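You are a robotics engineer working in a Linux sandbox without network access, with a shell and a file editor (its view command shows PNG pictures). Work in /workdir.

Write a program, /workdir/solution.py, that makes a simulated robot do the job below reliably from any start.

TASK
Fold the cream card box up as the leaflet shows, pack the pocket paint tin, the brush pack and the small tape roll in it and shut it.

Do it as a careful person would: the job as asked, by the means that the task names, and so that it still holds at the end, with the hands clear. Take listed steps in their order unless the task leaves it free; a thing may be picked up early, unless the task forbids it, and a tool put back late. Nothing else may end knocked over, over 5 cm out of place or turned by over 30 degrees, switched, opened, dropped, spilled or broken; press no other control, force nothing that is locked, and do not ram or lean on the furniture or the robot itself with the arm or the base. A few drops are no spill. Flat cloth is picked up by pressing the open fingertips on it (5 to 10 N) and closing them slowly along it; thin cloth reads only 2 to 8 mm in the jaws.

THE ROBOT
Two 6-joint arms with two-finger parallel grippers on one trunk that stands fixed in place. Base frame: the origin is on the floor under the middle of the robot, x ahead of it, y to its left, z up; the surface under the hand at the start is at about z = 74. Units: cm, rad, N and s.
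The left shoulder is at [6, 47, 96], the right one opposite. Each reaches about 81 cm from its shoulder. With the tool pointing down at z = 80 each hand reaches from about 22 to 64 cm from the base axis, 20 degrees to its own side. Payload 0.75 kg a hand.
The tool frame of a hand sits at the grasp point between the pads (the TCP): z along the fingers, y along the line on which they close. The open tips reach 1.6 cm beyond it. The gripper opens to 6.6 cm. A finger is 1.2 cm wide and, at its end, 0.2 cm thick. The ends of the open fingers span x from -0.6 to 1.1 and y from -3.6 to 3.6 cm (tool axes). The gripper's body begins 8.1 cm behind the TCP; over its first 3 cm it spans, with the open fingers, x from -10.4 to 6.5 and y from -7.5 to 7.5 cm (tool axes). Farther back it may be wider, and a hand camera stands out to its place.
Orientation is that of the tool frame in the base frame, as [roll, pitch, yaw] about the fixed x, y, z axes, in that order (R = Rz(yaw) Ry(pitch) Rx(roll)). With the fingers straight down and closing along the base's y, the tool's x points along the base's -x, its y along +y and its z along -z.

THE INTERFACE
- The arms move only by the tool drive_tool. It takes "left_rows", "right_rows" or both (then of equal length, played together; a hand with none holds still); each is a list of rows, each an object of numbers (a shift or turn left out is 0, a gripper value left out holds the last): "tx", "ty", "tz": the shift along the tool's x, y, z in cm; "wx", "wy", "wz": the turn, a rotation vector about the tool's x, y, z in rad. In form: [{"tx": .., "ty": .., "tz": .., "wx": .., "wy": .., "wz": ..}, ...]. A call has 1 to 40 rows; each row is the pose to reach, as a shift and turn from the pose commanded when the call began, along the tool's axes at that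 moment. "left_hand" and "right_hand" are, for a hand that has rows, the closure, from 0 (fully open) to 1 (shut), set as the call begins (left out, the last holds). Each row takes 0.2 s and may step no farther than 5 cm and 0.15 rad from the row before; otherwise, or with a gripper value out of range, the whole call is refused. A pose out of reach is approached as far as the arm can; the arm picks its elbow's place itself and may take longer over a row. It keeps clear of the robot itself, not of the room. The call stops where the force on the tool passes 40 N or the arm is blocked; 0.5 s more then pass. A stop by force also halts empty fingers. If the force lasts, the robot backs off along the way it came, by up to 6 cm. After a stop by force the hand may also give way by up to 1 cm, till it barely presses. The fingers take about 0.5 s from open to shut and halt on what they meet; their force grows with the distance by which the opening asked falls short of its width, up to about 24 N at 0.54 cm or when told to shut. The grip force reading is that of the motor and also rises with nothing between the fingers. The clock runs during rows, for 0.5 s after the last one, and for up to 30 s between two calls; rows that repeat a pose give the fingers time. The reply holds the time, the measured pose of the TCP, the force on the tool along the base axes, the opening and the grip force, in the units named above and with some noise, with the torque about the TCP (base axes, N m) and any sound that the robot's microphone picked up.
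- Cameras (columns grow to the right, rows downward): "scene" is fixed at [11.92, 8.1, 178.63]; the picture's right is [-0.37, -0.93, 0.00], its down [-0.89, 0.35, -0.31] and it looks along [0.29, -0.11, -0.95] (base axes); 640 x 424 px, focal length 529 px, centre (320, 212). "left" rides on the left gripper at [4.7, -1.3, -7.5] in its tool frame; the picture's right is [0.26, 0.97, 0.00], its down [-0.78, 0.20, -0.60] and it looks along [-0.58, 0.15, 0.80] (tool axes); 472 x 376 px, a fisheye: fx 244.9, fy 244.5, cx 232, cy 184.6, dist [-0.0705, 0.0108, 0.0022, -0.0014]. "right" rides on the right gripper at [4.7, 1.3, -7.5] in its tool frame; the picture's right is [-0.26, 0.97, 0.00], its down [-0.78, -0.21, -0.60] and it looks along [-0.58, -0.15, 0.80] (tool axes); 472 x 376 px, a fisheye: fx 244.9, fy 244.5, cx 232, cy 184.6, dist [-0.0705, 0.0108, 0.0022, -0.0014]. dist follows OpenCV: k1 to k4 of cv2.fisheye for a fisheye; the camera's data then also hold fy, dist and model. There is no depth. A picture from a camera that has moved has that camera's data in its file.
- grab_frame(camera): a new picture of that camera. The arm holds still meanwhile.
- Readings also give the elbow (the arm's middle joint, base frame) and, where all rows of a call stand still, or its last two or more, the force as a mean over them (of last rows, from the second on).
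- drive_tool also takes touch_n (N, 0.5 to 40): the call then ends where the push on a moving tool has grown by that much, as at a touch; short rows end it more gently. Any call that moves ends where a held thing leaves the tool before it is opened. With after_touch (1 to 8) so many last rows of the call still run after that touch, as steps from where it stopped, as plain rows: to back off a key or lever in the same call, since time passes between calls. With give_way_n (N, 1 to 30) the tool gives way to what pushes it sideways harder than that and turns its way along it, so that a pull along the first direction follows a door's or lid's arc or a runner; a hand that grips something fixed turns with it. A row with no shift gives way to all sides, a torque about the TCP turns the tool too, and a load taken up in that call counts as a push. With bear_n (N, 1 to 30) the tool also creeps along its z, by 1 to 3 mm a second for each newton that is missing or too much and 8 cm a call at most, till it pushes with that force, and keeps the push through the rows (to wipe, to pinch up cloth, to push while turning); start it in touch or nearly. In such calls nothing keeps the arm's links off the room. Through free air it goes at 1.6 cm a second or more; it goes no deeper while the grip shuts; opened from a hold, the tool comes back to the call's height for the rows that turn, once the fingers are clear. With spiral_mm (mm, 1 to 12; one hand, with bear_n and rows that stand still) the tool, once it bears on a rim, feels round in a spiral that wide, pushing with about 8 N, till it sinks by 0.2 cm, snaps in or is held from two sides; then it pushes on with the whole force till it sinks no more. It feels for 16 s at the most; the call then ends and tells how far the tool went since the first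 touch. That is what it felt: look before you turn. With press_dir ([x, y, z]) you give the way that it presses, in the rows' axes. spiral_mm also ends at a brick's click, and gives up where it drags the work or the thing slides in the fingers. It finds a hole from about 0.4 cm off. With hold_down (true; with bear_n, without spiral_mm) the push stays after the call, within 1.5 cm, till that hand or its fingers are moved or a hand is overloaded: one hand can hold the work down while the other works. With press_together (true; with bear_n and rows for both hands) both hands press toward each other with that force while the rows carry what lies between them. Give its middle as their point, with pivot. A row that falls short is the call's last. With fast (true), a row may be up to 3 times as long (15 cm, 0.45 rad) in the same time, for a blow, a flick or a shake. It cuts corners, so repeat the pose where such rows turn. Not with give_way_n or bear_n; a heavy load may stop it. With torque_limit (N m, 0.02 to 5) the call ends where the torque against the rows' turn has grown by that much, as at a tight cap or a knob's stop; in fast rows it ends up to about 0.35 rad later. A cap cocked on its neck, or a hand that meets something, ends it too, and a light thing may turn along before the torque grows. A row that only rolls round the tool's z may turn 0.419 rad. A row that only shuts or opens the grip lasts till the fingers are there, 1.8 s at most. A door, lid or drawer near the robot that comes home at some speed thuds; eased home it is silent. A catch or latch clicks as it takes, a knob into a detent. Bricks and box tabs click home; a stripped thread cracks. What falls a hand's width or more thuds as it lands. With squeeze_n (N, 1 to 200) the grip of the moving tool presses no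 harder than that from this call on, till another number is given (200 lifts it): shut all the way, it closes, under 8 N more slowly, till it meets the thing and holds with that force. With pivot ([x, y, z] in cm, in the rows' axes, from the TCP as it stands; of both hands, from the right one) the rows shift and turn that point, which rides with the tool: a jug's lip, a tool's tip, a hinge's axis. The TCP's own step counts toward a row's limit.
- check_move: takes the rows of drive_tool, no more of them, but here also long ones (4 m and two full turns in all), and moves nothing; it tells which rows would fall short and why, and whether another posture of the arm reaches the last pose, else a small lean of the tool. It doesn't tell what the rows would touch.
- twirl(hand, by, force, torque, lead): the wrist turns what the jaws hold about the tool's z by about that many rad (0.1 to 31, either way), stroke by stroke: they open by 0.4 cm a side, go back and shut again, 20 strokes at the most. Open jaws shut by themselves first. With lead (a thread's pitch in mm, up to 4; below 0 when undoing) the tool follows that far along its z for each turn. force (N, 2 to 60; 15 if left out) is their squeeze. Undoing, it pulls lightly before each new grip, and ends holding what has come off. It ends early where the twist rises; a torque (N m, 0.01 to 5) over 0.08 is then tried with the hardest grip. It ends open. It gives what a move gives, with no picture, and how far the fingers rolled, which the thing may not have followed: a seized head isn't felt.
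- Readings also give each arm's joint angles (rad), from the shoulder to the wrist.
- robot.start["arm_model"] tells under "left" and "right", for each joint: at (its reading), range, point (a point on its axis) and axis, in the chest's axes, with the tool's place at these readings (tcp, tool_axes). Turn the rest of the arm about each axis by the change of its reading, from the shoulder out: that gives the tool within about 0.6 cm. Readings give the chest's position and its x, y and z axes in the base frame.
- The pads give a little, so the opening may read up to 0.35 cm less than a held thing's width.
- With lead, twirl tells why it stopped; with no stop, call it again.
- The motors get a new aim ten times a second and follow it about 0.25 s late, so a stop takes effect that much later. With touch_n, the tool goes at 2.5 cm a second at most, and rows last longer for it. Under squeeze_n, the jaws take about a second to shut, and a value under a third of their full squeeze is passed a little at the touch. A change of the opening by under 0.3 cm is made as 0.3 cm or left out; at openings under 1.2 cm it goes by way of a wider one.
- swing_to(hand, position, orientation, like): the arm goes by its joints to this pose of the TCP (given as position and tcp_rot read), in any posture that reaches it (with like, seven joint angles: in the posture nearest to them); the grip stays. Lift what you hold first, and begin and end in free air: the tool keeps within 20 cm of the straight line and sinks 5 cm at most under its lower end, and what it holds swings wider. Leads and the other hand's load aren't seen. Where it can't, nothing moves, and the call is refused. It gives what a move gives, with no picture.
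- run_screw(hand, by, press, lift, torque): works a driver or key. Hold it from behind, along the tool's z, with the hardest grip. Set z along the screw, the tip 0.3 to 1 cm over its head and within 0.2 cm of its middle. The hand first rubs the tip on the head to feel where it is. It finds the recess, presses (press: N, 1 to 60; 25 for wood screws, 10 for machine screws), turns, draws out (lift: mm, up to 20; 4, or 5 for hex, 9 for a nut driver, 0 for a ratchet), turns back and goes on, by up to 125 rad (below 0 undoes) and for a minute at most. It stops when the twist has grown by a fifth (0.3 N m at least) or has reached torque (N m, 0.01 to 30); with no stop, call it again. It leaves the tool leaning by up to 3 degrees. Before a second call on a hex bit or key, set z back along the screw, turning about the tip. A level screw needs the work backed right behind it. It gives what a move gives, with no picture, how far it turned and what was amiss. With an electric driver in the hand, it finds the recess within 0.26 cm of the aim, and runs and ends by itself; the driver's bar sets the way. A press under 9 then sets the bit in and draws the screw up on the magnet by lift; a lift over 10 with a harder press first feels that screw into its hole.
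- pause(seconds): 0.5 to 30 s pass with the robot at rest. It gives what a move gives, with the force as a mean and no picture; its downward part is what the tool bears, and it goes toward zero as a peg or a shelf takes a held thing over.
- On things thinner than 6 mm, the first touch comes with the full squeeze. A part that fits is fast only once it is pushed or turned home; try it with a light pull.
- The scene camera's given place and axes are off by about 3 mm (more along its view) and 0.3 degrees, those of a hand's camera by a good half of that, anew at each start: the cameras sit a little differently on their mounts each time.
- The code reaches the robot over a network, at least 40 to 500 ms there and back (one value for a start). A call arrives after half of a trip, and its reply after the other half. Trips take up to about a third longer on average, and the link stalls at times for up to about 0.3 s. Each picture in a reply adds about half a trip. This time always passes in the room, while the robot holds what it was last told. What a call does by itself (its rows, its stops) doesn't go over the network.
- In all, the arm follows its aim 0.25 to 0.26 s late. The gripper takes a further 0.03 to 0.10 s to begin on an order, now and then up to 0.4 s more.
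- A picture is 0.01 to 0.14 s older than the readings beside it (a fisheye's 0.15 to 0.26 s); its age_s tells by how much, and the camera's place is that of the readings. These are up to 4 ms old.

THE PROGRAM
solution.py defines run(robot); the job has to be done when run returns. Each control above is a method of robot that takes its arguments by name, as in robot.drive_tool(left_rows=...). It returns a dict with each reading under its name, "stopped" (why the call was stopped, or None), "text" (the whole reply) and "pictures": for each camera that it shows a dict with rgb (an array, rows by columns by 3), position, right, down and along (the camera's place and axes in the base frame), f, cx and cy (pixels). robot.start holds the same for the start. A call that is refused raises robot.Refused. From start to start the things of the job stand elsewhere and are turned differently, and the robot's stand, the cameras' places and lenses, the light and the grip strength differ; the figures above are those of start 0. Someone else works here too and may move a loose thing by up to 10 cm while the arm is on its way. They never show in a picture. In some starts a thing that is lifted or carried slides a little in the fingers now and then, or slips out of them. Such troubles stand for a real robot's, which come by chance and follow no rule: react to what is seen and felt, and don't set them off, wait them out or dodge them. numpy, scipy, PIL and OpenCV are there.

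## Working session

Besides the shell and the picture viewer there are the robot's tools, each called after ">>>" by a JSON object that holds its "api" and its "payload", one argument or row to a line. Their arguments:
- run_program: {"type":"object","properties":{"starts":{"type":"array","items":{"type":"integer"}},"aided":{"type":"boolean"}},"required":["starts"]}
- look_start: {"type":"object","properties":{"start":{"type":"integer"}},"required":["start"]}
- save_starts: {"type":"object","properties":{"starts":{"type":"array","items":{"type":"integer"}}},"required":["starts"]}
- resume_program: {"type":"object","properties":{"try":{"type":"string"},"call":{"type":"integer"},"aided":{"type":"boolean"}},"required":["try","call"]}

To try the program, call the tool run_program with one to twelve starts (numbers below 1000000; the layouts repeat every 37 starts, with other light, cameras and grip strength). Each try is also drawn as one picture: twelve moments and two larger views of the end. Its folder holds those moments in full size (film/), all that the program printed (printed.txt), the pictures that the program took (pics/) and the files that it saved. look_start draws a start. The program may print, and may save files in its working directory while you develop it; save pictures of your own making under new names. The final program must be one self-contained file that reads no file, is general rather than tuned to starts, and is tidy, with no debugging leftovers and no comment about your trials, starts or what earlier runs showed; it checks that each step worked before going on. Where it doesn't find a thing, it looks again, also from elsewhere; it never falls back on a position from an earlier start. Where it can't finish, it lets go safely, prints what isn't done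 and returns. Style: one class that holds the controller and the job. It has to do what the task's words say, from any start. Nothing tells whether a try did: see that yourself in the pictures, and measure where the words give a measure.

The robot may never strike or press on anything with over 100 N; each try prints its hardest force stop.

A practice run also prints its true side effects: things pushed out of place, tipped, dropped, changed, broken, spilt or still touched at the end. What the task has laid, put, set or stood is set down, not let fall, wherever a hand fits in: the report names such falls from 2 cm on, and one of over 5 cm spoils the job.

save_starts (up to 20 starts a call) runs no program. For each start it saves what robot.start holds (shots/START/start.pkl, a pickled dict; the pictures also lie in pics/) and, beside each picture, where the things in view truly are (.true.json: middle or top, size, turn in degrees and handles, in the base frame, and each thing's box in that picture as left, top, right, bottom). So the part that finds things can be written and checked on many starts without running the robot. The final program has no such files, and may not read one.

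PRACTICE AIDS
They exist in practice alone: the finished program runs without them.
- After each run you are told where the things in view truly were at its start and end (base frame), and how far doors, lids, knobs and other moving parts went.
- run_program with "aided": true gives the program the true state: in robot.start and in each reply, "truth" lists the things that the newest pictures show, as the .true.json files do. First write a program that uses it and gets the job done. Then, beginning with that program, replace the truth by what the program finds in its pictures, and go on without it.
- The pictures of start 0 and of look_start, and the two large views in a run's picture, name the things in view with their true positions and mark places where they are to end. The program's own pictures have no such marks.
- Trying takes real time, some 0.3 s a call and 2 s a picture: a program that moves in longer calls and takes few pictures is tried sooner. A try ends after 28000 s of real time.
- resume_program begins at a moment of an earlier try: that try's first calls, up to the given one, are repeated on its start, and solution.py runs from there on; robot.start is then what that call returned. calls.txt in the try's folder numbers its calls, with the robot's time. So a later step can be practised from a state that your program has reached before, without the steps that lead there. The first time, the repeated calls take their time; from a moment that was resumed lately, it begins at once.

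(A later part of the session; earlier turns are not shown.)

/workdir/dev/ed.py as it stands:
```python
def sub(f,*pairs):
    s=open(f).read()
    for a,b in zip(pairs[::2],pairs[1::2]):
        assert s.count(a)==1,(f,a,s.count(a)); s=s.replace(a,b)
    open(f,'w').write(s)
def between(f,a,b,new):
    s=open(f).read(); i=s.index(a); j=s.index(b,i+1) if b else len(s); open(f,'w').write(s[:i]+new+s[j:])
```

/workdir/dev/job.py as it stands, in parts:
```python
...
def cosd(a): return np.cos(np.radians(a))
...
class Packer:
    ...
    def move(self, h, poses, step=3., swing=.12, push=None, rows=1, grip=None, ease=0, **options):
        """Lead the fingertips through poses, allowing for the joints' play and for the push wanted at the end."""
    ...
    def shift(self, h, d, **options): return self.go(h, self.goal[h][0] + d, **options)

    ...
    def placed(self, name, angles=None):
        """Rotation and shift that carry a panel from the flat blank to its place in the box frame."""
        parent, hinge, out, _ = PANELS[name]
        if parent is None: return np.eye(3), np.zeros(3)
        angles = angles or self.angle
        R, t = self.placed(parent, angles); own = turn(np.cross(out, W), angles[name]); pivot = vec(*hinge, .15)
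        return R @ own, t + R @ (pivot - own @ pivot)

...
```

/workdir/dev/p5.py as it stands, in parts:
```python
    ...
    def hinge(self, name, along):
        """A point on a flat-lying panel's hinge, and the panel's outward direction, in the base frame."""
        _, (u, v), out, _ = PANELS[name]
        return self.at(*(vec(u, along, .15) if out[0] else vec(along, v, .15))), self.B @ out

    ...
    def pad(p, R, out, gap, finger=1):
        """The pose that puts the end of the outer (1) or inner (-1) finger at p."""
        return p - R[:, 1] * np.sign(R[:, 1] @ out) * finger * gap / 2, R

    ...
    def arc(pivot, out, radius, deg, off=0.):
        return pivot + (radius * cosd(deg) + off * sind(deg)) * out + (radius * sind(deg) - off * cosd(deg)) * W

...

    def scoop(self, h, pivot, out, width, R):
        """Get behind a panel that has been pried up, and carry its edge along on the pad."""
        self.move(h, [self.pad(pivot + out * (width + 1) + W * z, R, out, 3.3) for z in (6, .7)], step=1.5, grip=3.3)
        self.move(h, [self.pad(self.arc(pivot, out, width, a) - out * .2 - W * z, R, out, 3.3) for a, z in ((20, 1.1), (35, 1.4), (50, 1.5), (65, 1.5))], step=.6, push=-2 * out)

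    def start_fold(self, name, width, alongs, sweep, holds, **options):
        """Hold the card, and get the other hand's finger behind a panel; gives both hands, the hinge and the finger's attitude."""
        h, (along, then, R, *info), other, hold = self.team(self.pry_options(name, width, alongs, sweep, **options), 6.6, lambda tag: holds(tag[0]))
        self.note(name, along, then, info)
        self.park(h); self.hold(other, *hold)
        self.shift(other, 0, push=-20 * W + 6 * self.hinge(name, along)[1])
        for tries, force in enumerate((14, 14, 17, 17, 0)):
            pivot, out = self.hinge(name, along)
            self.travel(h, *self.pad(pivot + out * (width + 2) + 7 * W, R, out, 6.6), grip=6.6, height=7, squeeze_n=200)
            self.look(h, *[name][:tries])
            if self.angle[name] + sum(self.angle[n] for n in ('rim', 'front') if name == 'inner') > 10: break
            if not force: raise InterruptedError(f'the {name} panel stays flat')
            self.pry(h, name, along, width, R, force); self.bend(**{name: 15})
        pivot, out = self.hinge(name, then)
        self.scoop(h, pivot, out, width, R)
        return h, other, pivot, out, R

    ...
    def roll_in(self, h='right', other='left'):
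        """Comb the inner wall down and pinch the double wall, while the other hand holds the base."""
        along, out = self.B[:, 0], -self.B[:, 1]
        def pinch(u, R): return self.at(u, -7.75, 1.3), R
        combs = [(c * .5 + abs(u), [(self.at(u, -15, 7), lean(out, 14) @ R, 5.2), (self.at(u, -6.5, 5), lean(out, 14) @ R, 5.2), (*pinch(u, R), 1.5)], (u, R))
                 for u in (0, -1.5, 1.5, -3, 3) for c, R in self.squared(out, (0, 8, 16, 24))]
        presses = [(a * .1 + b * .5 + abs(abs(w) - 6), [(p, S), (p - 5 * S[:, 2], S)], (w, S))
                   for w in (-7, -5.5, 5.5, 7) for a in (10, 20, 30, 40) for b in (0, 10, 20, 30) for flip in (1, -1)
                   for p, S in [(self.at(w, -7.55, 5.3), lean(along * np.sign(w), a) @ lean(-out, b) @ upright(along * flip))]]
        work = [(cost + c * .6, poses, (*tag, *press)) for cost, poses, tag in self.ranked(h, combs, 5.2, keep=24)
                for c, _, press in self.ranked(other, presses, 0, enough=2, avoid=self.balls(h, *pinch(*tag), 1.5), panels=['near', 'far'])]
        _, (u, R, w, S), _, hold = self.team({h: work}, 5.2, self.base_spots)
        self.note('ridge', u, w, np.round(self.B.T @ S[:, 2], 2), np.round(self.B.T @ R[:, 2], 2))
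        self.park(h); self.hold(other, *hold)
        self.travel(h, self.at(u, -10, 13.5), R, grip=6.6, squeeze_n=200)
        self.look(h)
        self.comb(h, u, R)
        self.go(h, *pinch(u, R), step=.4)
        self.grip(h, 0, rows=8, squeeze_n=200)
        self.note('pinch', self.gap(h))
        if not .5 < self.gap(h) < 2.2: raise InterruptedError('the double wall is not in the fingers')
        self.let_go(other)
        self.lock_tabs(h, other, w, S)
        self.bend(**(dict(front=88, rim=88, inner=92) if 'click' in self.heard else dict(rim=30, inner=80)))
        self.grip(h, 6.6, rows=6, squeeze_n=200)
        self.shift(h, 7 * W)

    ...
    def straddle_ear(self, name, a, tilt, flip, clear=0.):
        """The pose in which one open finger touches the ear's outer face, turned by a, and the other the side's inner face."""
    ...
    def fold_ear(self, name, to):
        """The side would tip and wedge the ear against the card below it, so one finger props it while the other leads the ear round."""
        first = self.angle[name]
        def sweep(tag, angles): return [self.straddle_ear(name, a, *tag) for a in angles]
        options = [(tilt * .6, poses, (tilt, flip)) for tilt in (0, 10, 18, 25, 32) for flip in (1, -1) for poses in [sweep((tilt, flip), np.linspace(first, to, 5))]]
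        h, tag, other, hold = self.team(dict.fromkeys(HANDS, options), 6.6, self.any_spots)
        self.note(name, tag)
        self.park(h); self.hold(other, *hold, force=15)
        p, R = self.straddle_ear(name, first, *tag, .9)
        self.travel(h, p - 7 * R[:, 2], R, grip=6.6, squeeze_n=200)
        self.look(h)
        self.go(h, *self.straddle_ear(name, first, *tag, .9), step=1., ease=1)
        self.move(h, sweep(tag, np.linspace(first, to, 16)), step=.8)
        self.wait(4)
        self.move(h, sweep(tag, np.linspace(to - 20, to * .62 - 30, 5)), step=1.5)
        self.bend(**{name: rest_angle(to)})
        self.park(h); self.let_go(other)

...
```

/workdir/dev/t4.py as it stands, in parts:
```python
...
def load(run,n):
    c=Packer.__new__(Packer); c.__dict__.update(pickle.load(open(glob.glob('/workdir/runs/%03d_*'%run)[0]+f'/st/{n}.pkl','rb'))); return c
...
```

```bash
cd /workdir/dev; cat dv.py; cat g.sh; cat ls_; cat lq
```

```text
"""development wrapper: truth, log, resume"""
import os,pickle,json,glob
from job import *
import job
np.set_printoptions(precision=2,suppress=True,linewidth=220)
NAMES={'left side':'near','right side':'far','front wall':'front','wall top':'rim','inner wall':'inner','back wall':'back','lid':'lid','lid flap':'flap',
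 'left front ear':'near front ear','left back ear':'near back ear','right front ear':'far front ear','right back ear':'far back ear','left lid wing':'near wing','right lid wing':'far wing'}
SH={'near':'N','far':'F','front':'fr','rim':'rim','inner':'in','back':'bk','lid':'lid','flap':'flap','near front ear':'nf','near back ear':'nb','far front ear':'ff','far back ear':'fb','near wing':'nw','far wing':'fw'}
TN={'paint tin':'pocket paint tin','brush pack':'brush pack','tape roll':'small tape roll'}
ALL='begin get_bearings fold_walls fold_ears fold_front pack_all fold_lid shut_lid'
class Dev(Packer):
    digits=None; keep=True
    def __init__(s,robot,resume=None):
        s.f=open('log.txt','w'); os.makedirs('st',exist_ok=True); s.quiet=False
        if resume:
            for run,call in resume:
                d='/workdir/runs/'+run
                if abs(pickle.load(open(f'{d}/st/{call}.pkl','rb'))['last']['t']-robot.start['t'])<3: break
            else: raise SystemExit('no state')
            resume=run,call; print(resume)
            s.__dict__.update(pickle.load(open(f'{d}/st/{resume[1]}.pkl','rb'))); s.robot=robot; s.last.update(robot.start)
            for k,v in dict(items={},packed=[],load=None,heard='',astray=set(),norm={},dice=np.random.default_rng(0),mishaps=0,firm=False,watcher=None).items(): s.__dict__.setdefault(k,v)
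        else:
            s.n=0; s.true={}; s.shown={}; super().__init__(robot)
        s.tag=''; s.take()
    def note(s,*a): print('   ',*[x for x in a],file=s.f,flush=True)
    def take(s):
        for t in s.last.get('truth',[]):
            n=t['name'].replace('cream card box ',''); s.true[NAMES.get(n,n)]=t
    def box(s):
        b=s.true['cream card box']; s.x[PLACE]=*b['centre'][:2],np.radians(b['yaw'])
        for i,n in enumerate(HINGES):
            if n in s.true: s.x[FOLDS.start+i]=np.radians(s.true[n]['now'])
    def state(s,full=False):
        if full: s.shown={}
        now={SH[n]:round(t['now'],s.digits) for n,t in s.true.items() if n in SH}
        b=s.true.get('cream card box')
        if b: now['B']=f"{b['centre'][0]},{b['centre'][1]},{b['centre'][2]-74.1:.1f}/{b['yaw']:.0f}/{b['tilt']}"
        out=' '.join(f'{k}={v}' for k,v in now.items() if s.shown.get(k,0)!=v); s.shown=now; return out
    def save(s):
        pickle.dump({k:v for k,v in s.__dict__.items() if k not in('robot','f','last')}|{'last':{k:v for k,v in s.last.items() if k!='pictures'}},open(f'st/{s.n}.pkl','wb'))
    def call(s,name,**a):
        r=super().call(name,**a); s.n+=1; s.take()
        m=f'#{s.n} {s.tag}'; s.tag=''
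        for h in HANDS:
            if h+'_rows' in a:
                p,R=s.tip(h); B=s.B; O=s.O; f=lambda x:','.join('%.1f'%y for y in x)
                m+=f" {h[0]} {f(B.T@(p-O))} e{f(B.T@(p-s.goal[h][0]))} F{','.join('%.0f'%y for y in B.T@r[h+'_force'])} g{s.gap(h):.1f}"
        if name=='grab_frame':
            c=r['pictures'][a['camera']]; m+=' pic '+a['camera']
            cv2.imwrite(f"p{s.n:03d}{a['camera'][0]}.png",c['rgb'][:,:,::-1] if a['camera']=='scene' else c['rgb'][::-1,::-1,::-1])
        extra=[l[:130] for l in r['text'].split('\n') if not l.startswith(('t:','stops so','left_','right_','chest','left joints','right joints','taken'))]
        st=s.state()
        if not s.quiet or st or extra: print(m,'|',st,*extra,file=s.f,flush=True)
        s.save(); return r
    def move(s,*a,**k):
        r=super().move(*a,**k); s.save(); return r
    def pic(s,cam): return s.call('grab_frame',camera=cam)['pictures'][cam]
    def wait(s,t): s.tag='wait'; s.call('pause',seconds=t)
    def compare(s,kind,names):
        """vision against truth; gross errors are logged and put right"""
        if 'cream card box' not in s.true: return
        x=s.x.copy(); s.box(); t=s.x.copy(); s.x=x; d=x-t; d[38]=(d[38]+np.pi)%(2*np.pi)-np.pi; e=dict(zip(HINGES,np.degrees(d[FOLDS]))); T=dict(zip(HINGES,np.degrees(t[FOLDS])))
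        e['inner']+=e['rim']; e['rim']=0
        bad=[n for n in HINGES if abs(e[n])>13]; off=np.hypot(*d[PLACE][:2])>1.3 or abs(d[38])>.06
        s.note('vis',kind,np.round(d[PLACE]*[1,1,57.3],1),*[f'{SH[n]}={T[n]:.0f}{e[n]:+.0f}' for n in HINGES if n in names or abs(e[n])>5],'WRONG' if bad or off else '')
        if s.rescue:
            if off: s.x[PLACE]=t[PLACE]
            for n in bad+['rim']*('inner' in bad): s.bend(**{n:T[n]})
    rescue=True
    def look(s,h,*n):
        s.names=('look',)+n; super().look(h,*n); s.compare('look',n)
    def vantage(s,*a):
        s.names=s.asked; return super().vantage(*a)
    def survey(s,*n):
        s.tag='SURVEY'; s.asked=n
        try: super().survey(*n)
        except RuntimeError:
            s.note('vis LOST WRONG')
            if not s.rescue: raise
        s.compare('survey',n); s.note('STATE',s.state(True))
    def spot(s,v,name):
        p=super().spot(v,name); t=s.true.get(TN[name])
        if p is not None and t: s.note('spot',name,v['name'],np.round(p,1),'err',np.round(p[:2]-t['centre'][:2],1),round((p[2]-t['yaw']+90)%180-90) if name[0]!='t' else '', 'tilt',t['tilt']) if np.hypot(*(p[:2]-t['centre'][:2]))>.3 or t['tilt']>2 else 0
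        return p
    def go_on(s,steps):
        def stage(n):
            def f():
                s.note('at',s.n); s.save()
                try: getattr(s,n)()
                except RuntimeError as e: s.note('FAILED',e); s.back_off(e); s.finish(e,[f]); raise SystemError
            f.__name__=n; return f
        with suppress(SystemError): s.work(*map(stage,steps.split()))
        print(s.state(True))
    def view(s,name,picture=None):
        v=super().view(name,picture)
        if picture is None and s.keep: pickle.dump(({k:x for k,x in v.items() if k not in('shade','warmth','red','brown','gloom')}|{'names':s.__dict__.pop('names',None)},s.x,s.P,s.true),open(f'v{s.n:03d}{name[0]}.pkl','wb'))
        return v
    def begin(s):
        s.quiet=True; super().begin(); s.quiet=False; s.compare('begin',())
        for h in HANDS: s.note(np.degrees(s.x[JOINTS[h]]),s.x[SEAT[h]][:3],s.bias[h]*1e3)
g () 
{ 
    sed 's/\.0\b//g' ../runs/051_start$1/log.txt | awk -v a=$2 -v b=$3 '/^#[0-9]/{n=substr($1,2)+0} n>=a&&n<=b' | grep -v '^ *trim\|^ *see' | sed 's/ B=[^ ]*//; s/wait | *$/w/' | grep -v '^#[0-9]* w$' | cut -c1-${4:-120}
}
#!/bin/bash
# steps only
for d in /workdir/runs/${1}*; do echo $d; sed 's/np.float64//g; s/\.0\b//g' $d/log.txt | awk '/^#[0-9]/{n=substr($1,2)+0} /==|STATE|BACK OFF|FAILED|gauge|#####/{ if($1=="STATE"){s="";for(i=2;i<=NF;i++){split($i,a,"=");if(v[a[1]]!=a[2])s=s" "$i;v[a[1]]=a[2]}; printf " ->%s", s} else if($1=="=="){$1=""; printf "\n%d%s", n, $0} else if($1=="#####") printf " [%s]", $2; else {$1=$1; printf " {%s}", substr($0,1,70)} }'; echo; done | sed 's/folding the //; s/ panel//; s/moving the box into reach/move/'
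#!/bin/bash
# condensed log: notes and lines where something changed. usage: lq [run] [from] [to]
d=$(ls -d /workdir/runs/${1:-[0-9]}* | tail -1); [ -d /workdir/runs/$1 -a -n "$1" ] && d=/workdir/runs/$1; echo $d
sed 's/np.float64//g; s/\.0\b//g' $d/log.txt | awk -v a=${2:-0} -v b=${3:-99999} '/^#[0-9]/{n=substr($1,2)+0} n>=a&&n<=b' | grep -v '| *$' | grep -v '| B=[^ ]*$' | grep -v '^ *trim\|^ *see .*[0-9] $' | cut -c1-${W:-170}
```

```bash
cd /workdir/dev; cat > e6.py <<'EOF'
from ed import sub, between
between('p5.py','    def scoop(self','    def start_fold','''    def scoop(self, h, name, along, width, R):
        """Get behind a panel that has been pried up, and carry its edge along on the pad."""
        (pivot, out), (M, t) = self.hinge(name, along), self.placed(name)
        edge = self.at(*(M @ self.B.T @ (pivot + out * width - self.O) + t)) - pivot
        reach, low = min(edge @ out + 1.5, width + 1), max(edge[2] - 2.2, .2)
        self.move(h, [self.pad(pivot + out * reach + W * z, R, out, 3.3) for z in (6.5, low + .8)], step=1.5, grip=3.3)
        self.shift(h, -.8 * W, step=.4, push=-2 * W)
        marks = [(a, z) for a, z in ((20, 1.2), (35, 1.4), (50, 1.5), (65, 1.5)) if width * cosd(a) < reach or a == 65]
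        self.move(h, [self.pad(self.arc(pivot, out, width, a) - out * .2 - W * z, R, out, 3.3) for a, z in marks], step=.6, push=-2 * out)

''')
sub('p5.py','''        pivot, out = self.hinge(name, then)
        self.scoop(h, pivot, out, width, R)
        return h, other, pivot, out, R''','''        self.scoop(h, name, then, width, R)
        return h, other, *self.hinge(name, then), R''',
'''for poses in [sweep((tilt, flip), np.linspace(first, to, 5))]]''',
'''
                   for poses in [[self.straddle_ear(name, first, tilt, flip, .9)] + sweep((tilt, flip), np.linspace(first, to, 5))]]''',
'''for flip in (1, -1) 
''','''for flip in (1, -1)
''')
EOF
cat ed.py; python3 e6.py; ./mk; grep -n "straddle_ear(name, first, tilt" -B2 p5.py; cat p4.py
```

```text
def sub(f,*pairs):
    s=open(f).read()
    for a,b in zip(pairs[::2],pairs[1::2]):
        assert s.count(a)==1,(f,a,s.count(a)); s=s.replace(a,b)
    open(f,'w').write(s)
def between(f,a,b,new):
    s=open(f).read(); i=s.index(a); j=s.index(b,i+1) if b else len(s); open(f,'w').write(s[:i]+new+s[j:])
265-        def sweep(tag, angles): return [self.straddle_ear(name, a, *tag) for a in angles]
266-        options = [(tilt * .6, poses, (tilt, flip)) for tilt in (0, 10, 18, 25, 32) for flip in (1, -1)
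267:                   for poses in [[self.straddle_ear(name, first, tilt, flip, .9)] + sweep((tilt, flip), np.linspace(first, to, 5))]]
    # ---- moving things about
    def slide(self, h, path, force=10):
        """Drag what the fingertip presses on through the points of path."""
        R, z = self.goal[h][1], self.goal[h][0][2]
        way = unit((path[0] - self.goal[h][0]) * vec(1, 1, 0))
        self.shift(h, way * .1, push=(way * .35 - W) * force, rows=2)
        self.move(h, [(vec(*p[:2], z), R) for p in path], step=.7, ease=2, push=(way * .35 - W) * force)
        self.shift(h, 0, push=-force * W, rows=2)

    def presser(self, hands, spots, path, avoid=None):
        """Hand, point and attitude for pressing on one of spots (cost, u, v) and following path(point)."""
        ways = []
        for h in hands:
            options = [(extra + c, [(p, R)], (h, p, R)) for extra, u, v in spots for p in [self.at(u, v, .3)] if min(p[0], path(p)[-1][0]) > self.near + 2
                       for c, R in self.attitudes(h, p)]
            ways += [(cost + 20 * max(0, 1 - self.margin(h, [(x, R) for x in path(p)], 0, avoid)), (h, p, R))
                     for cost, _, (_, p, R) in self.ranked(h, options, 0, keep=40, avoid=avoid, panels=self.standing())]
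        self.note('presser', round(min(w[0] for w in ways)))
        return min(ways, key=lambda w: w[0])[1]

    def turn_box(self):
        """Pin one end of the box with the right hand and swing the other round with the left."""
        yaw = np.degrees(self.x[PLACE][2])
        pins = [(0, 0, -15.5), (4, 0, -10.6)] if self.angle['front'] + abs(self.angle['inner']) < 8 else [(0, 0, -3), (2, 0, 0)]
        _, pin, R = self.presser(['right'], pins, lambda p: [p])
        def path(p): return [pin + turn(W, -a) @ (p - pin) for a in np.linspace(0, yaw * 1.05 + 2.5 * np.sign(yaw), 6)[1:]]
        spots = [(0, u, 10.6) for u in (-11, 11) if self.angle['far'] + self.angle['near'] < 5] + [(3, u, 25) for u in (-6, 0, 6)] + [(10, 0, 10.6)] * (pins[0][2] < -10)
        _, p, S = self.presser(['left'], spots, path, self.balls('right', pin, R, 0))
        self.hold('right', pin, R, 4); self.hold('left', p, S, 11)
        self.slide('left', path(self.goal['left'][0]), 11)
        self.x[PLACE] = *(pin + turn(W, -yaw) @ (self.O - pin))[:2], 0
        self.let_go('left'); self.let_go('right')

    def drag_box(self, to):
        flat = [(0, 0, 10.6), (3, 0, 16), (0, 0, -3), (0, 0, 2)] + [(1, 0, -10.6)] * bool(self.angle['front'] < 5)
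        h, p, R = self.presser(HANDS, flat, lambda p: [p + to - self.O])
        self.park(HANDS[h == 'left']); self.hold(h, p, R, 8)
        self.slide(h, [self.goal[h][0] + to - self.O], 8)
        self.x[PLACE][:2] = to[:2]
        self.let_go(h)

    def lead_box(self, to):
        """Take the finished tray by its double wall, which also sets it square."""
        h = 'right'
        def ends(R):
            p, back = self.at(0, -7.8, 3.1), self.B.T
            return [(p, R), (to + back @ (p - self.O), back @ R)]
        R = self.best(h, [(c, ends(R), R) for c, R in self.squared(self.B[:, 1])], 4)
        self.travel(h, ends(R)[0][0] - 7 * R[:, 2], R, grip=4, squeeze_n=200)
        self.look(h)
        start, end = ends(R)
        self.move(h, [start], step=1.5, ease=2)
        self.grip(h, 0, rows=8, squeeze_n=16)
        if not .5 < self.gap(h) < 1.4: raise InterruptedError('the double wall is not in the fingers')
        self.move(h, [end], step=.8, swing=.02, ease=2, push=-1.5 * W)
        self.grip(h, 4, squeeze_n=200)
        self.shift(h, -6 * end[1][:, 2], step=1.5)
        self.x[PLACE] = *to[:2], 0

    def place_box(self, x, y, slack=1.1):
        """Bring the box to a place on the table, square to its edges."""
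        self.place = x, y; to = vec(x, y, self.table)
        def askew(): return abs(np.degrees(self.x[PLACE][2])) > (6 if self.angle['far'] < 5 else 9) * slack**.5
        for _ in range(8):
            if not askew() and np.linalg.norm(to - self.O) < slack: return
            self.step('moving the box into reach', lambda: self.lead_box(to) if self.firm else self.turn_box() if askew() else self.drag_box(to))
        if np.linalg.norm(to - self.O) > 3: raise RuntimeError('moving the box into reach')

    def relocate(self, work, gap, cost):
        """If there is a free place where the work on the box is much better within reach, bring the box there and begin the step anew."""
        room = self.room_map([footprint(n, p) for n, p in self.items.items() if n not in self.packed])
        Rs, ts = self.frames(); rim = (np.einsum('nij,nj->ni', Rs[EDGES[0]], EDGES[1]) + ts[EDGES[0]])[:, :2]
        best = cost - 16, None
        for x, y in itertools.product(np.arange(max(self.near + 7.5, 34), self.far - 15, 2), np.arange(max(self.right + 5.5, -17) if self.packed else max(self.right + 10, -8), self.right + 43, 2)):
            d = vec(x, y, self.table) - self.O; far = np.linalg.norm(d)
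            if far < 1.5 or far > 13 or min(room(rim + d[:2] * t).min() for t in (.3, .6, 1)) < min(1.2, room(rim).min() - .1): continue
            for h in work:
                options = [(c + far, [(p + d, *rest) for p, *rest in poses], None) for c, poses, _ in work[h] if c + far < best[0]
                           and all(p[2] > self.table + 1.2 or p[0] + d[0] - 3.3 * abs(R[0, 1]) > self.near + 1 for p, R, *_ in poses)]
                best = min([best] + [(c, (x, y)) for c, *_ in self.ranked(h, options, gap)], key=lambda b: b[0])
        self.note('relocate', round(cost), best)
        if best[1]:
            self.place_box(*best[1])
            raise InterruptedError('the box has been brought into reach')

    def box_track(self, places):
        """The outlines that the box's panels cover as it is turned square and dragged through places."""
        pin = self.at(0, -15.5); yaw = np.degrees(self.x[PLACE][2])
        poses = [(pin + turn(W, -a) @ (self.O - pin), yaw - a) for a in np.linspace(0, yaw, 4)]
        for x, y in places: poses += [(p, 0) for p in np.linspace(poses[-1][0], vec(x, y, 0), 8)]
        shapes = [(np.column_stack([p[3], np.zeros(len(p[3]))]) @ R.T + t) for n, p in PANELS.items() for R, t in [self.placed(n)]]
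        return [(shape @ turn(W, a).T + p)[:, :2] for p, a in poses for shape in shapes]

    def room_map(self, outlines):
        """A function that tells how far points on the table lie from the outlines."""
        image = np.ones((400, 400), np.uint8)
        for outline in outlines: cv2.fillPoly(image, [np.int32((outline + [0, 55]) * 4 * 16)], 0, shift=4)
        distance = cv2.distanceTransform(image, cv2.DIST_L2, 5) / 4
        return lambda points: self.sample(distance, (points + [0, 55]) * 4)

    def parking(self, name, items, room, reach, spacing):
        """The nearest pose for a thing, lying along x, that room finds clear and that keeps its distance from the other things."""
        places = np.dstack(np.meshgrid(np.arange(self.near, self.far, .5), np.arange(self.right, self.right + 22, .5))).reshape(-1, 2)
        half = SIZES[name][:2] / 2
        shape = places[:, None] + np.dstack(np.meshgrid(np.linspace(-1, 1, 7), np.linspace(-1, 1, 3))).reshape(-1, 2) * half
        others = self.room_map([footprint(n, p) for n, p in items.items() if n != name])
        fingers = places[:, None] + [[0, half[1] + 1], [0, -half[1] - 1]]
        good = ((room(shape).min(1) > 0) & (others(shape).min(1) > spacing) & (others(fingers).min(1) > 1.8) & (places - half > [self.near + .6, self.right + .6]).all(1)
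                & (np.linalg.norm(places - self.arm['right']['point'][1][:2], axis=1) < reach))
        if good.any(): return vec(*min(places[good], key=lambda p: np.linalg.norm(p - items[name][:2]) - min(p[1] - half[1] - self.right, 2)), 0)

    def plan_room(self, xs):
        """Choose where the box is folded, and the new places of the things that lie in the way."""
        plans = []
        for y in np.arange(min(3, self.right + 37.5), 18):
            pry = [footprint('tape roll', vec(xs[-1], y - 19.5, 0))]
            distance = self.room_map(self.box_track([(x, y) for x in xs]) + pry)
            for order in itertools.permutations(self.items):
                items, moves = dict(self.items), []
                for name in order:
                    outline = footprint(name, items[name])
                    if distance(np.linspace(outline, np.roll(outline, 1, 0), 6)).min() > 1.3: continue
                    items[name] = self.parking(name, items, lambda p: distance(p) - 1.9, 61, 1.3)
                    if items[name] is None: break
                    moves.append((name, items[name]))
                else: plans.append((y * 1.5 + max(y - 7, 0) * 3 + sum(4 + np.linalg.norm((p - self.items[n])[:2]) * .2 for n, p in moves), y, moves))
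            if plans and y > min(p[1] for p in plans) + 4: break
        if not plans: raise RuntimeError('there is no room to fold the box')
        return min(plans, key=lambda p: p[0])[1:]

    def look_down(self, x, y, height):
        R = upright(V); self.travel('right', self.reachable('right', vec(x, y, self.table + height), R), R, grip=6.6); self.wait(.5)
        return self.view('right')

    def find(self, name):
        """Look for a thing, first where it was seen last and then from other places."""
        posts = [(self.near + dx, self.right + dy, 16) for dx, dy in ((6, 9), (22, 8), (34, 4), (12, 22), (26, 20))]
        for i, post in enumerate([None] + posts):
            if post is None and name not in self.items:
                pose = self.spot(self.overview(), name)
                if pose is None: continue
                self.items[name] = pose
            x, y, z = post or (*self.items[name][:2] - [7, 0], 12)
            view = self.look_down(max(x, 22), y, z)
            poses = {n: self.spot(view, n) for n in SIZES}
            self.items.update({n: p for n, p in poses.items() if p is not None})
            if poses[name] is not None: return
        raise RuntimeError(f'the {name} is not to be seen')

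    def grasps(self, name, to, rise):
        """(cost, poses, tag) of the ways to take a thing and bring it to a pose."""
        pose, round_ = self.items[name], name == 'tape roll'
        for spin, tip, cant in itertools.product(range(0, 360, 30) if round_ else (0, 180), (0, 12, -12, 23, -23, 33, -33), (0, 6, -6)):
            G = turn(W, spin) @ lean(U, tip) @ lean(V, cant) @ upright(V)
            for change in range(-120, 121, 30) if round_ else (to[2] - pose[2] + 90) % 180 - 90 + vec(0, 180, -180):
                def poses(G=G, change=change):
                    return [(vec(*(pose + (to - pose) * t)[:2], self.table + .5 + .5 * abs(G[2, 0]) + z), turn(W, pose[2] + change * t) @ G)
                            for t, z in ((0, 0), (0, rise), (.33, rise), (.67, rise), (1, rise), (1, .3 * (rise > 4)))]
                yield abs(tip) * .4 + abs(cant) * 1.5 + abs(change) * .02, poses, (G, change)

    def fetch(self, name):
        """Slide a thing that can't be taken where it lies to a better place."""
        h, p = 'right', vec(*self.items[name][:2], self.table + SIZES[name][2])
        room = self.room_map(self.box_track([])[:len(PANELS)] + [footprint(n, x) for n, x in self.items.items() if n != name])
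        outline = footprint(name, self.items[name]); outline = np.linspace(outline, np.roll(outline, 1, 0), 5).reshape(-1, 2)
        def merit(d):
            clear = [room(outline + d[:2] * t).min() for t in np.linspace(0, 1, 8)]
            if min(clear) < min(clear[0], 1) - .1 or (outline + d[:2] < [self.near + .6, self.right + .6]).any(): return -np.inf
            return min(clear[-1], 3.5) * 3 - max(np.linalg.norm((p + d - self.arm[h]['point'][1])[:2]), 55) - np.linalg.norm(d) * .1
        d = max((heading(a) * r for a in range(0, 360, 15) for r in range(2, 17)), key=merit)
        if np.isinf(merit(d)): raise RuntimeError(f'the {name} is hemmed in')
        R = self.best(h, [(c, [(p, R), (p + d, R)], R) for c, R in self.attitudes(h, p)], 0, panels=self.standing())
        self.travel(h, p - 7 * R[:, 2], R, grip=6.6)
        p = vec(*self.confirm(name)[:2], p[2])
        self.grip(h, 0, rows=1, squeeze_n=200)
        self.press(h, p, 7); self.slide(h, [p + d], 7); self.let_go(h)

    def confirm(self, name):
        self.wait(.5)
        pose, known = self.spot(self.view('right'), name), self.items[name]
        if pose is None: raise InterruptedError(f'the {name} is not under the hand')
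        pose[2] = known[2] + (pose[2] - known[2] + 90) % 180 - 90
        self.items[name] = pose
        if np.linalg.norm((pose - known) * [1, 1, .1]) > 1.5: raise InterruptedError(f'the {name} has moved')
        return pose

    def carry(self, name, to, rise, then=np.zeros(3)):
        """Take a thing, lift it by rise, lower it at to, slide it on by then and let it go."""
        h, width = 'right', SIZES[name][1]
        opening = min(width + 1.9, 6.6)
        cost, poses, (G, change) = self.ranked(h, self.grasps(name, to, rise), width + .8, enough=.6, panels=self.standing(), items=set(self.items) - {name})[0]
        self.note('grasp', name, round(cost), np.round(G[:, 2], 2), round(change))
        if cost > 45: return self.fetch(name)
        (p, R), known = poses[0], self.items[name]
        self.travel(h, p - 7.5 * R[:, 2], R, grip=6.6, squeeze_n=200)
        pose = self.confirm(name)
        p, R = vec(*pose[:2], p[2]), turn(W, pose[2] - known[2]) @ R
        self.move(h, [(p - 3 * R[:, 2], R), (p, R)], step=.9, ease=2, grip=opening)
        self.grip(h, 0, rows=10, squeeze_n=8)
        if abs(self.gap(h) - width + .15) > .6: raise InterruptedError(f'the {name} is not in the fingers')
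        self.load = name
        self.shift(h, rise * W, step=1.5)
        self.move(h, poses[2:5], step=2., ease=2)
        if self.gap(h) < width - .8: raise InterruptedError(f'the {name} has slipped')
        self.go(h, poses[5][0] + W * .5, step=1., ease=2)
        if then.any(): self.shift(h, then, step=.6, ease=2)
        self.shift(h, -.6 * W, step=.25, push=-1. * W)
        self.load = None
        self.grip(h, min(width + .7, 6.6), squeeze_n=200)
        self.shift(h, -8 * self.goal[h][1][:, 2], step=1.5)
        self.items[name] = vec(*(to + then)[:2], to[2])

    def make_room(self, xs):
        """Put aside what lies in the box's way; gives the y at which it is to be folded."""
        for _ in range(9):
            y, moves = self.plan_room(xs)
            self.note('room', y, moves)
            if not moves: return y
            try: self.carry(*moves[0], 2.4)
            except InterruptedError as why: self.back_off(why)
            self.find(moves[0][0])
        raise RuntimeError('making room for the box')

    def lies_packed(self, name):
        x, y, yaw = self.items[name]; u, v = ((footprint(name, self.items[name]) - self.O[:2]) @ self.B[:2, :2]).T
        return np.abs(u).max() < 7.2 and v.min() > -6.9 and v.max() < 7.4

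    def pack(self, name):
        def put():
            u, v, yaw = BERTHS[name]; short = 2 * (name == 'brush pack')
            self.carry(name, vec(*self.at(u, v - short)[:2], yaw + np.degrees(self.x[PLACE][2])), 6, self.B[:, 1] * short)
        self.find(name)
        self.attempt(f'packing the {name}', lambda: self.lies_packed(name), put, 6, lambda: (self.survey(), self.find(name)))
        self.packed.append(name)
```

```bash
cd /workdir/runs; grep -h "^ *travel" 051_start*/log.txt | awk '{print $2, int($3/10)*10}' | sort | uniq -c; for s in 1 3 5 10 7 12 16 2 18; do awk -v s=$s '/^#[0-9]/{n=$1} /==/{st=$0} /^ *travel/{if($3>60) print s, n, st, $0}' 051_start$s/log.txt; done | head -40
python3 - <<'EOF'
import pickle,glob
for f in sorted(glob.glob('/workdir/shots/*/start.pkl'),key=lambda f:int(f.split('/')[-2])):
    d=pickle.load(open(f,'rb')); import json
    t=json.load(open(glob.glob(f.replace('start.pkl','pics/*scene.true.json'))[0]))
    t=t if isinstance(t,list) else t.get('things',t)
    b=[x for x in t if x['name']=='cream card box'][0]
    print(f.split('/')[-2],d['left_position'],d['right_position'],b['centre'][:2],b['yaw'])
EOF
```

```text
      2 left 10
      1 left 20
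      1 left 370
      1 left 40
      3 left 50
      4 left 80
      2 right 10
      1 right 110
      2 right 260
      1 right 320
      1 right 350
      1 right 80
10 #370     == folding the far front ear panel     travel right 89
12       travel right 328
12 #362     == folding the far back ear panel     travel left 84
12 #390     == folding the far back ear panel     travel left 86
12 #418     == folding the far back ear panel     travel left 84
12 #446     == folding the far back ear panel     travel left 83
0 [33.91, 10.3, 103.66] [35.8, -21.63, 104.98] [36.5, 7.1] -17.0
1 [33.26, 12.18, 100.78] [32.89, -13.08, 98.48] [36.8, 12.5] 7.0
2 [32.73, 13.55, 104.42] [32.55, -14.06, 105.63] [38.2, 12.1] 18.0
3 [32.51, 13.98, 100.21] [33.22, -12.32, 101.63] [38.8, 17.7] 36.0
4 [40.02, 12.13, 97.09] [47.95, -34.04, 96.83] [44.3, 5.4] -7.0
5 [33.23, 12.05, 98.45] [32.38, -14.27, 100.93] [45.4, 14.1] 25.0
6 [33.26, 12.25, 104.98] [37.12, -19.21, 103.4] [44.6, 6.9] -19.0
7 [36.05, 31.78, 99.32] [35.0, -5.19, 100.17] [40.8, 24.9] -16.0
8 [28.51, 5.54, 107.33] [39.71, -33.37, 107.66] [38.8, 5.5] 32.0
9 [30.86, 17.41, 106.54] [32.69, -13.64, 103.01] [45.7, 14.8] -4.0
10 [32.66, 13.69, 103.07] [39.88, -12.48, 96.77] [44.5, 18.7] -6.0
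11 [34.37, 8.8, 104.29] [40.01, -28.06, 106.46] [44.7, 10.7] 8.0
12 [35.43, 0.65, 99.44] [28.52, -34.22, 105.43] [38.9, -4.8] 17.0
13 [35.36, 1.04, 96.76] [43.75, -35.63, 102.99] [39.9, 2.0] 0.0
14 [33.81, 10.35, 101.7] [32.93, -13.05, 105.18] [37.8, 10.7] -7.0
15 [32.26, 14.54, 102.52] [33.5, -11.42, 101.44] [43.4, 24.2] -7.0
16 [34.61, 7.65, 101.68] [39.8, -32.26, 102.49] [35.1, 8.8] 13.0
17 [31.95, 15.26, 106.31] [41.54, -20.8, 98.57] [39.6, 13.9] 3.0
18 [34.87, 6.12, 101.02] [36.92, -32.68, 105.85] [41.6, 3.2] 8.0
19 [34.49, 8.12, 100.64] [41.28, -30.6, 101.7] [44.6, 8.3] -7.0
```

```bash
cd /workdir/runs; head -30 051_start12/log.txt | cut -c1-150; echo; head -24 051_start13/log.txt | cut -c1-150
```

```text
    ##### begin
    at 0
    travel right 328
#1  r -9.5,-28.4,21.5 e2.5,-3.4,4.5 F6,6,2 g6.6 | B=38.9,-4.8,0.0/17/0 stopped in row 16 (right hand): the force on the tool passed its limit at 40 N 
    BACK OFF stopped in row 16 (right hand): the force on the tool passed its limit at 40 N (the readings are from after the stop) (hand on the other 
    at 1
    gauge left [0. 0. 0. 0. 0. 0.]
    gauge right [0. 0. 0. 0. 0. 0.]
    see scene 182 211 1 spread 4.3 
    trim left [-7. -7.  5. -5. -7.  9.] [0. 0. 0. 0. 0. 0.]
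    see left 74 79 1 spread 20.0 
    trim left [ -3.   3.  -2.   9.   7. -12.] [-7. -7.  5. -5. -7.  9.]
    see left 73 84 1 spread 5.6 
    travel left 21
    trim left [-0.  4. -1. -6. -3. 14.] [-8. -6.  4. -1. -3.  3.]
    see left 45 51 1 spread 3.4 
    trim left [ 0. -4.  7. -4. -4. -3.] [-8. -4.  3. -3. -4.  8.]
    see left 56 58 1 spread 3.6 
    trim left [ 0. -1. -2.  1.  8. -2.] [-8. -5.  5. -4. -5.  7.]
    see left 65 72 1 spread 3.9 
    trim left [-0.  2. -4.  3.  3.  5.] [-8. -6.  4. -3. -3.  7.]
    see left 88 96 1 spread 2.5 
    trim left [-1.  4. -9.  1.  8.  0.] [-8. -5.  3. -3. -3.  8.]
    see left 114 124 1 spread 2.4 
    gauge left [-0.09  0.06 -0.01 -0.25  0.18 -0.1 ]
    trim right [ -1.   3. -13.  -4.   5.   2.] [0. 0. 0. 0. 0. 0.]
    see right 101 125 7 spread 18.2 
    trim right [-2. -2.  2.  7.  1. -8.] [ -1.   3. -13.  -4.   5.   2.]
    see right 84 103 7 spread 4.0 
    trim right [  1.  -4.   3. -21.  -7.  19.] [ -2.   2. -12.  -0.   5.  -2.]

    ##### begin
    at 0
    travel right 359
#1  r -8.4,-28.1,16.5 e3.6,-3.1,-0.5 F7,-32,5 g6.6 | B=39.9,2.0,0.0/0/0
    travel left 379
    see scene 212 223 1 spread 4.7 
    trim left [ -0. -11.  12.   4. -22.  -2.] [0. 0. 0. 0. 0. 0.]
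    see left 124 137 1 spread 16.9 
    trim left [ -1.   6. -11.  -5.   6.   7.] [ -0. -11.  12.   4. -22.  -2.]
    see left 133 136 1 spread 3.5 
#16  l -5.8,-8.9,16.0 e1.2,0.1,7.0 F3,-7,2 g6.6 |  stopped in row 25 (left hand): the force on the tool passed its limit at 40 N (the readings are fro
    BACK OFF stopped in row 25 (left hand): the force on the tool passed its limit at 40 N (the readings are from after the stop) (hand on the other a
    at 16
    travel right 110
    gauge right [0. 0. 0. 0. 0. 0.]
    travel right 261
#20  r -9.6,-28.8,20.6 e2.4,-3.8,3.6 F-1,-40,-1 g6.6 |  right hand out of reach, approached as far as the arm can: row 6 (row 6: the arm would meet th
    BACK OFF the arm falls short
    at 20
    travel right 12
    gauge right [-0.66  2.25 -0.74 -0.12  0.55  8.66]
    travel right 261
#25  r -9.8,-28.8,20.8 e2.2,-3.8,3.8 F4,5,4 g6.6 |  right hand out of reach, approached as far as the arm can: row 7 (row 7: the arm would meet the ot
    BACK OFF stopped in row 8 (right hand): the force on the tool passed its limit at 40 N (the readings are from after the stop) (hand on the other a
```

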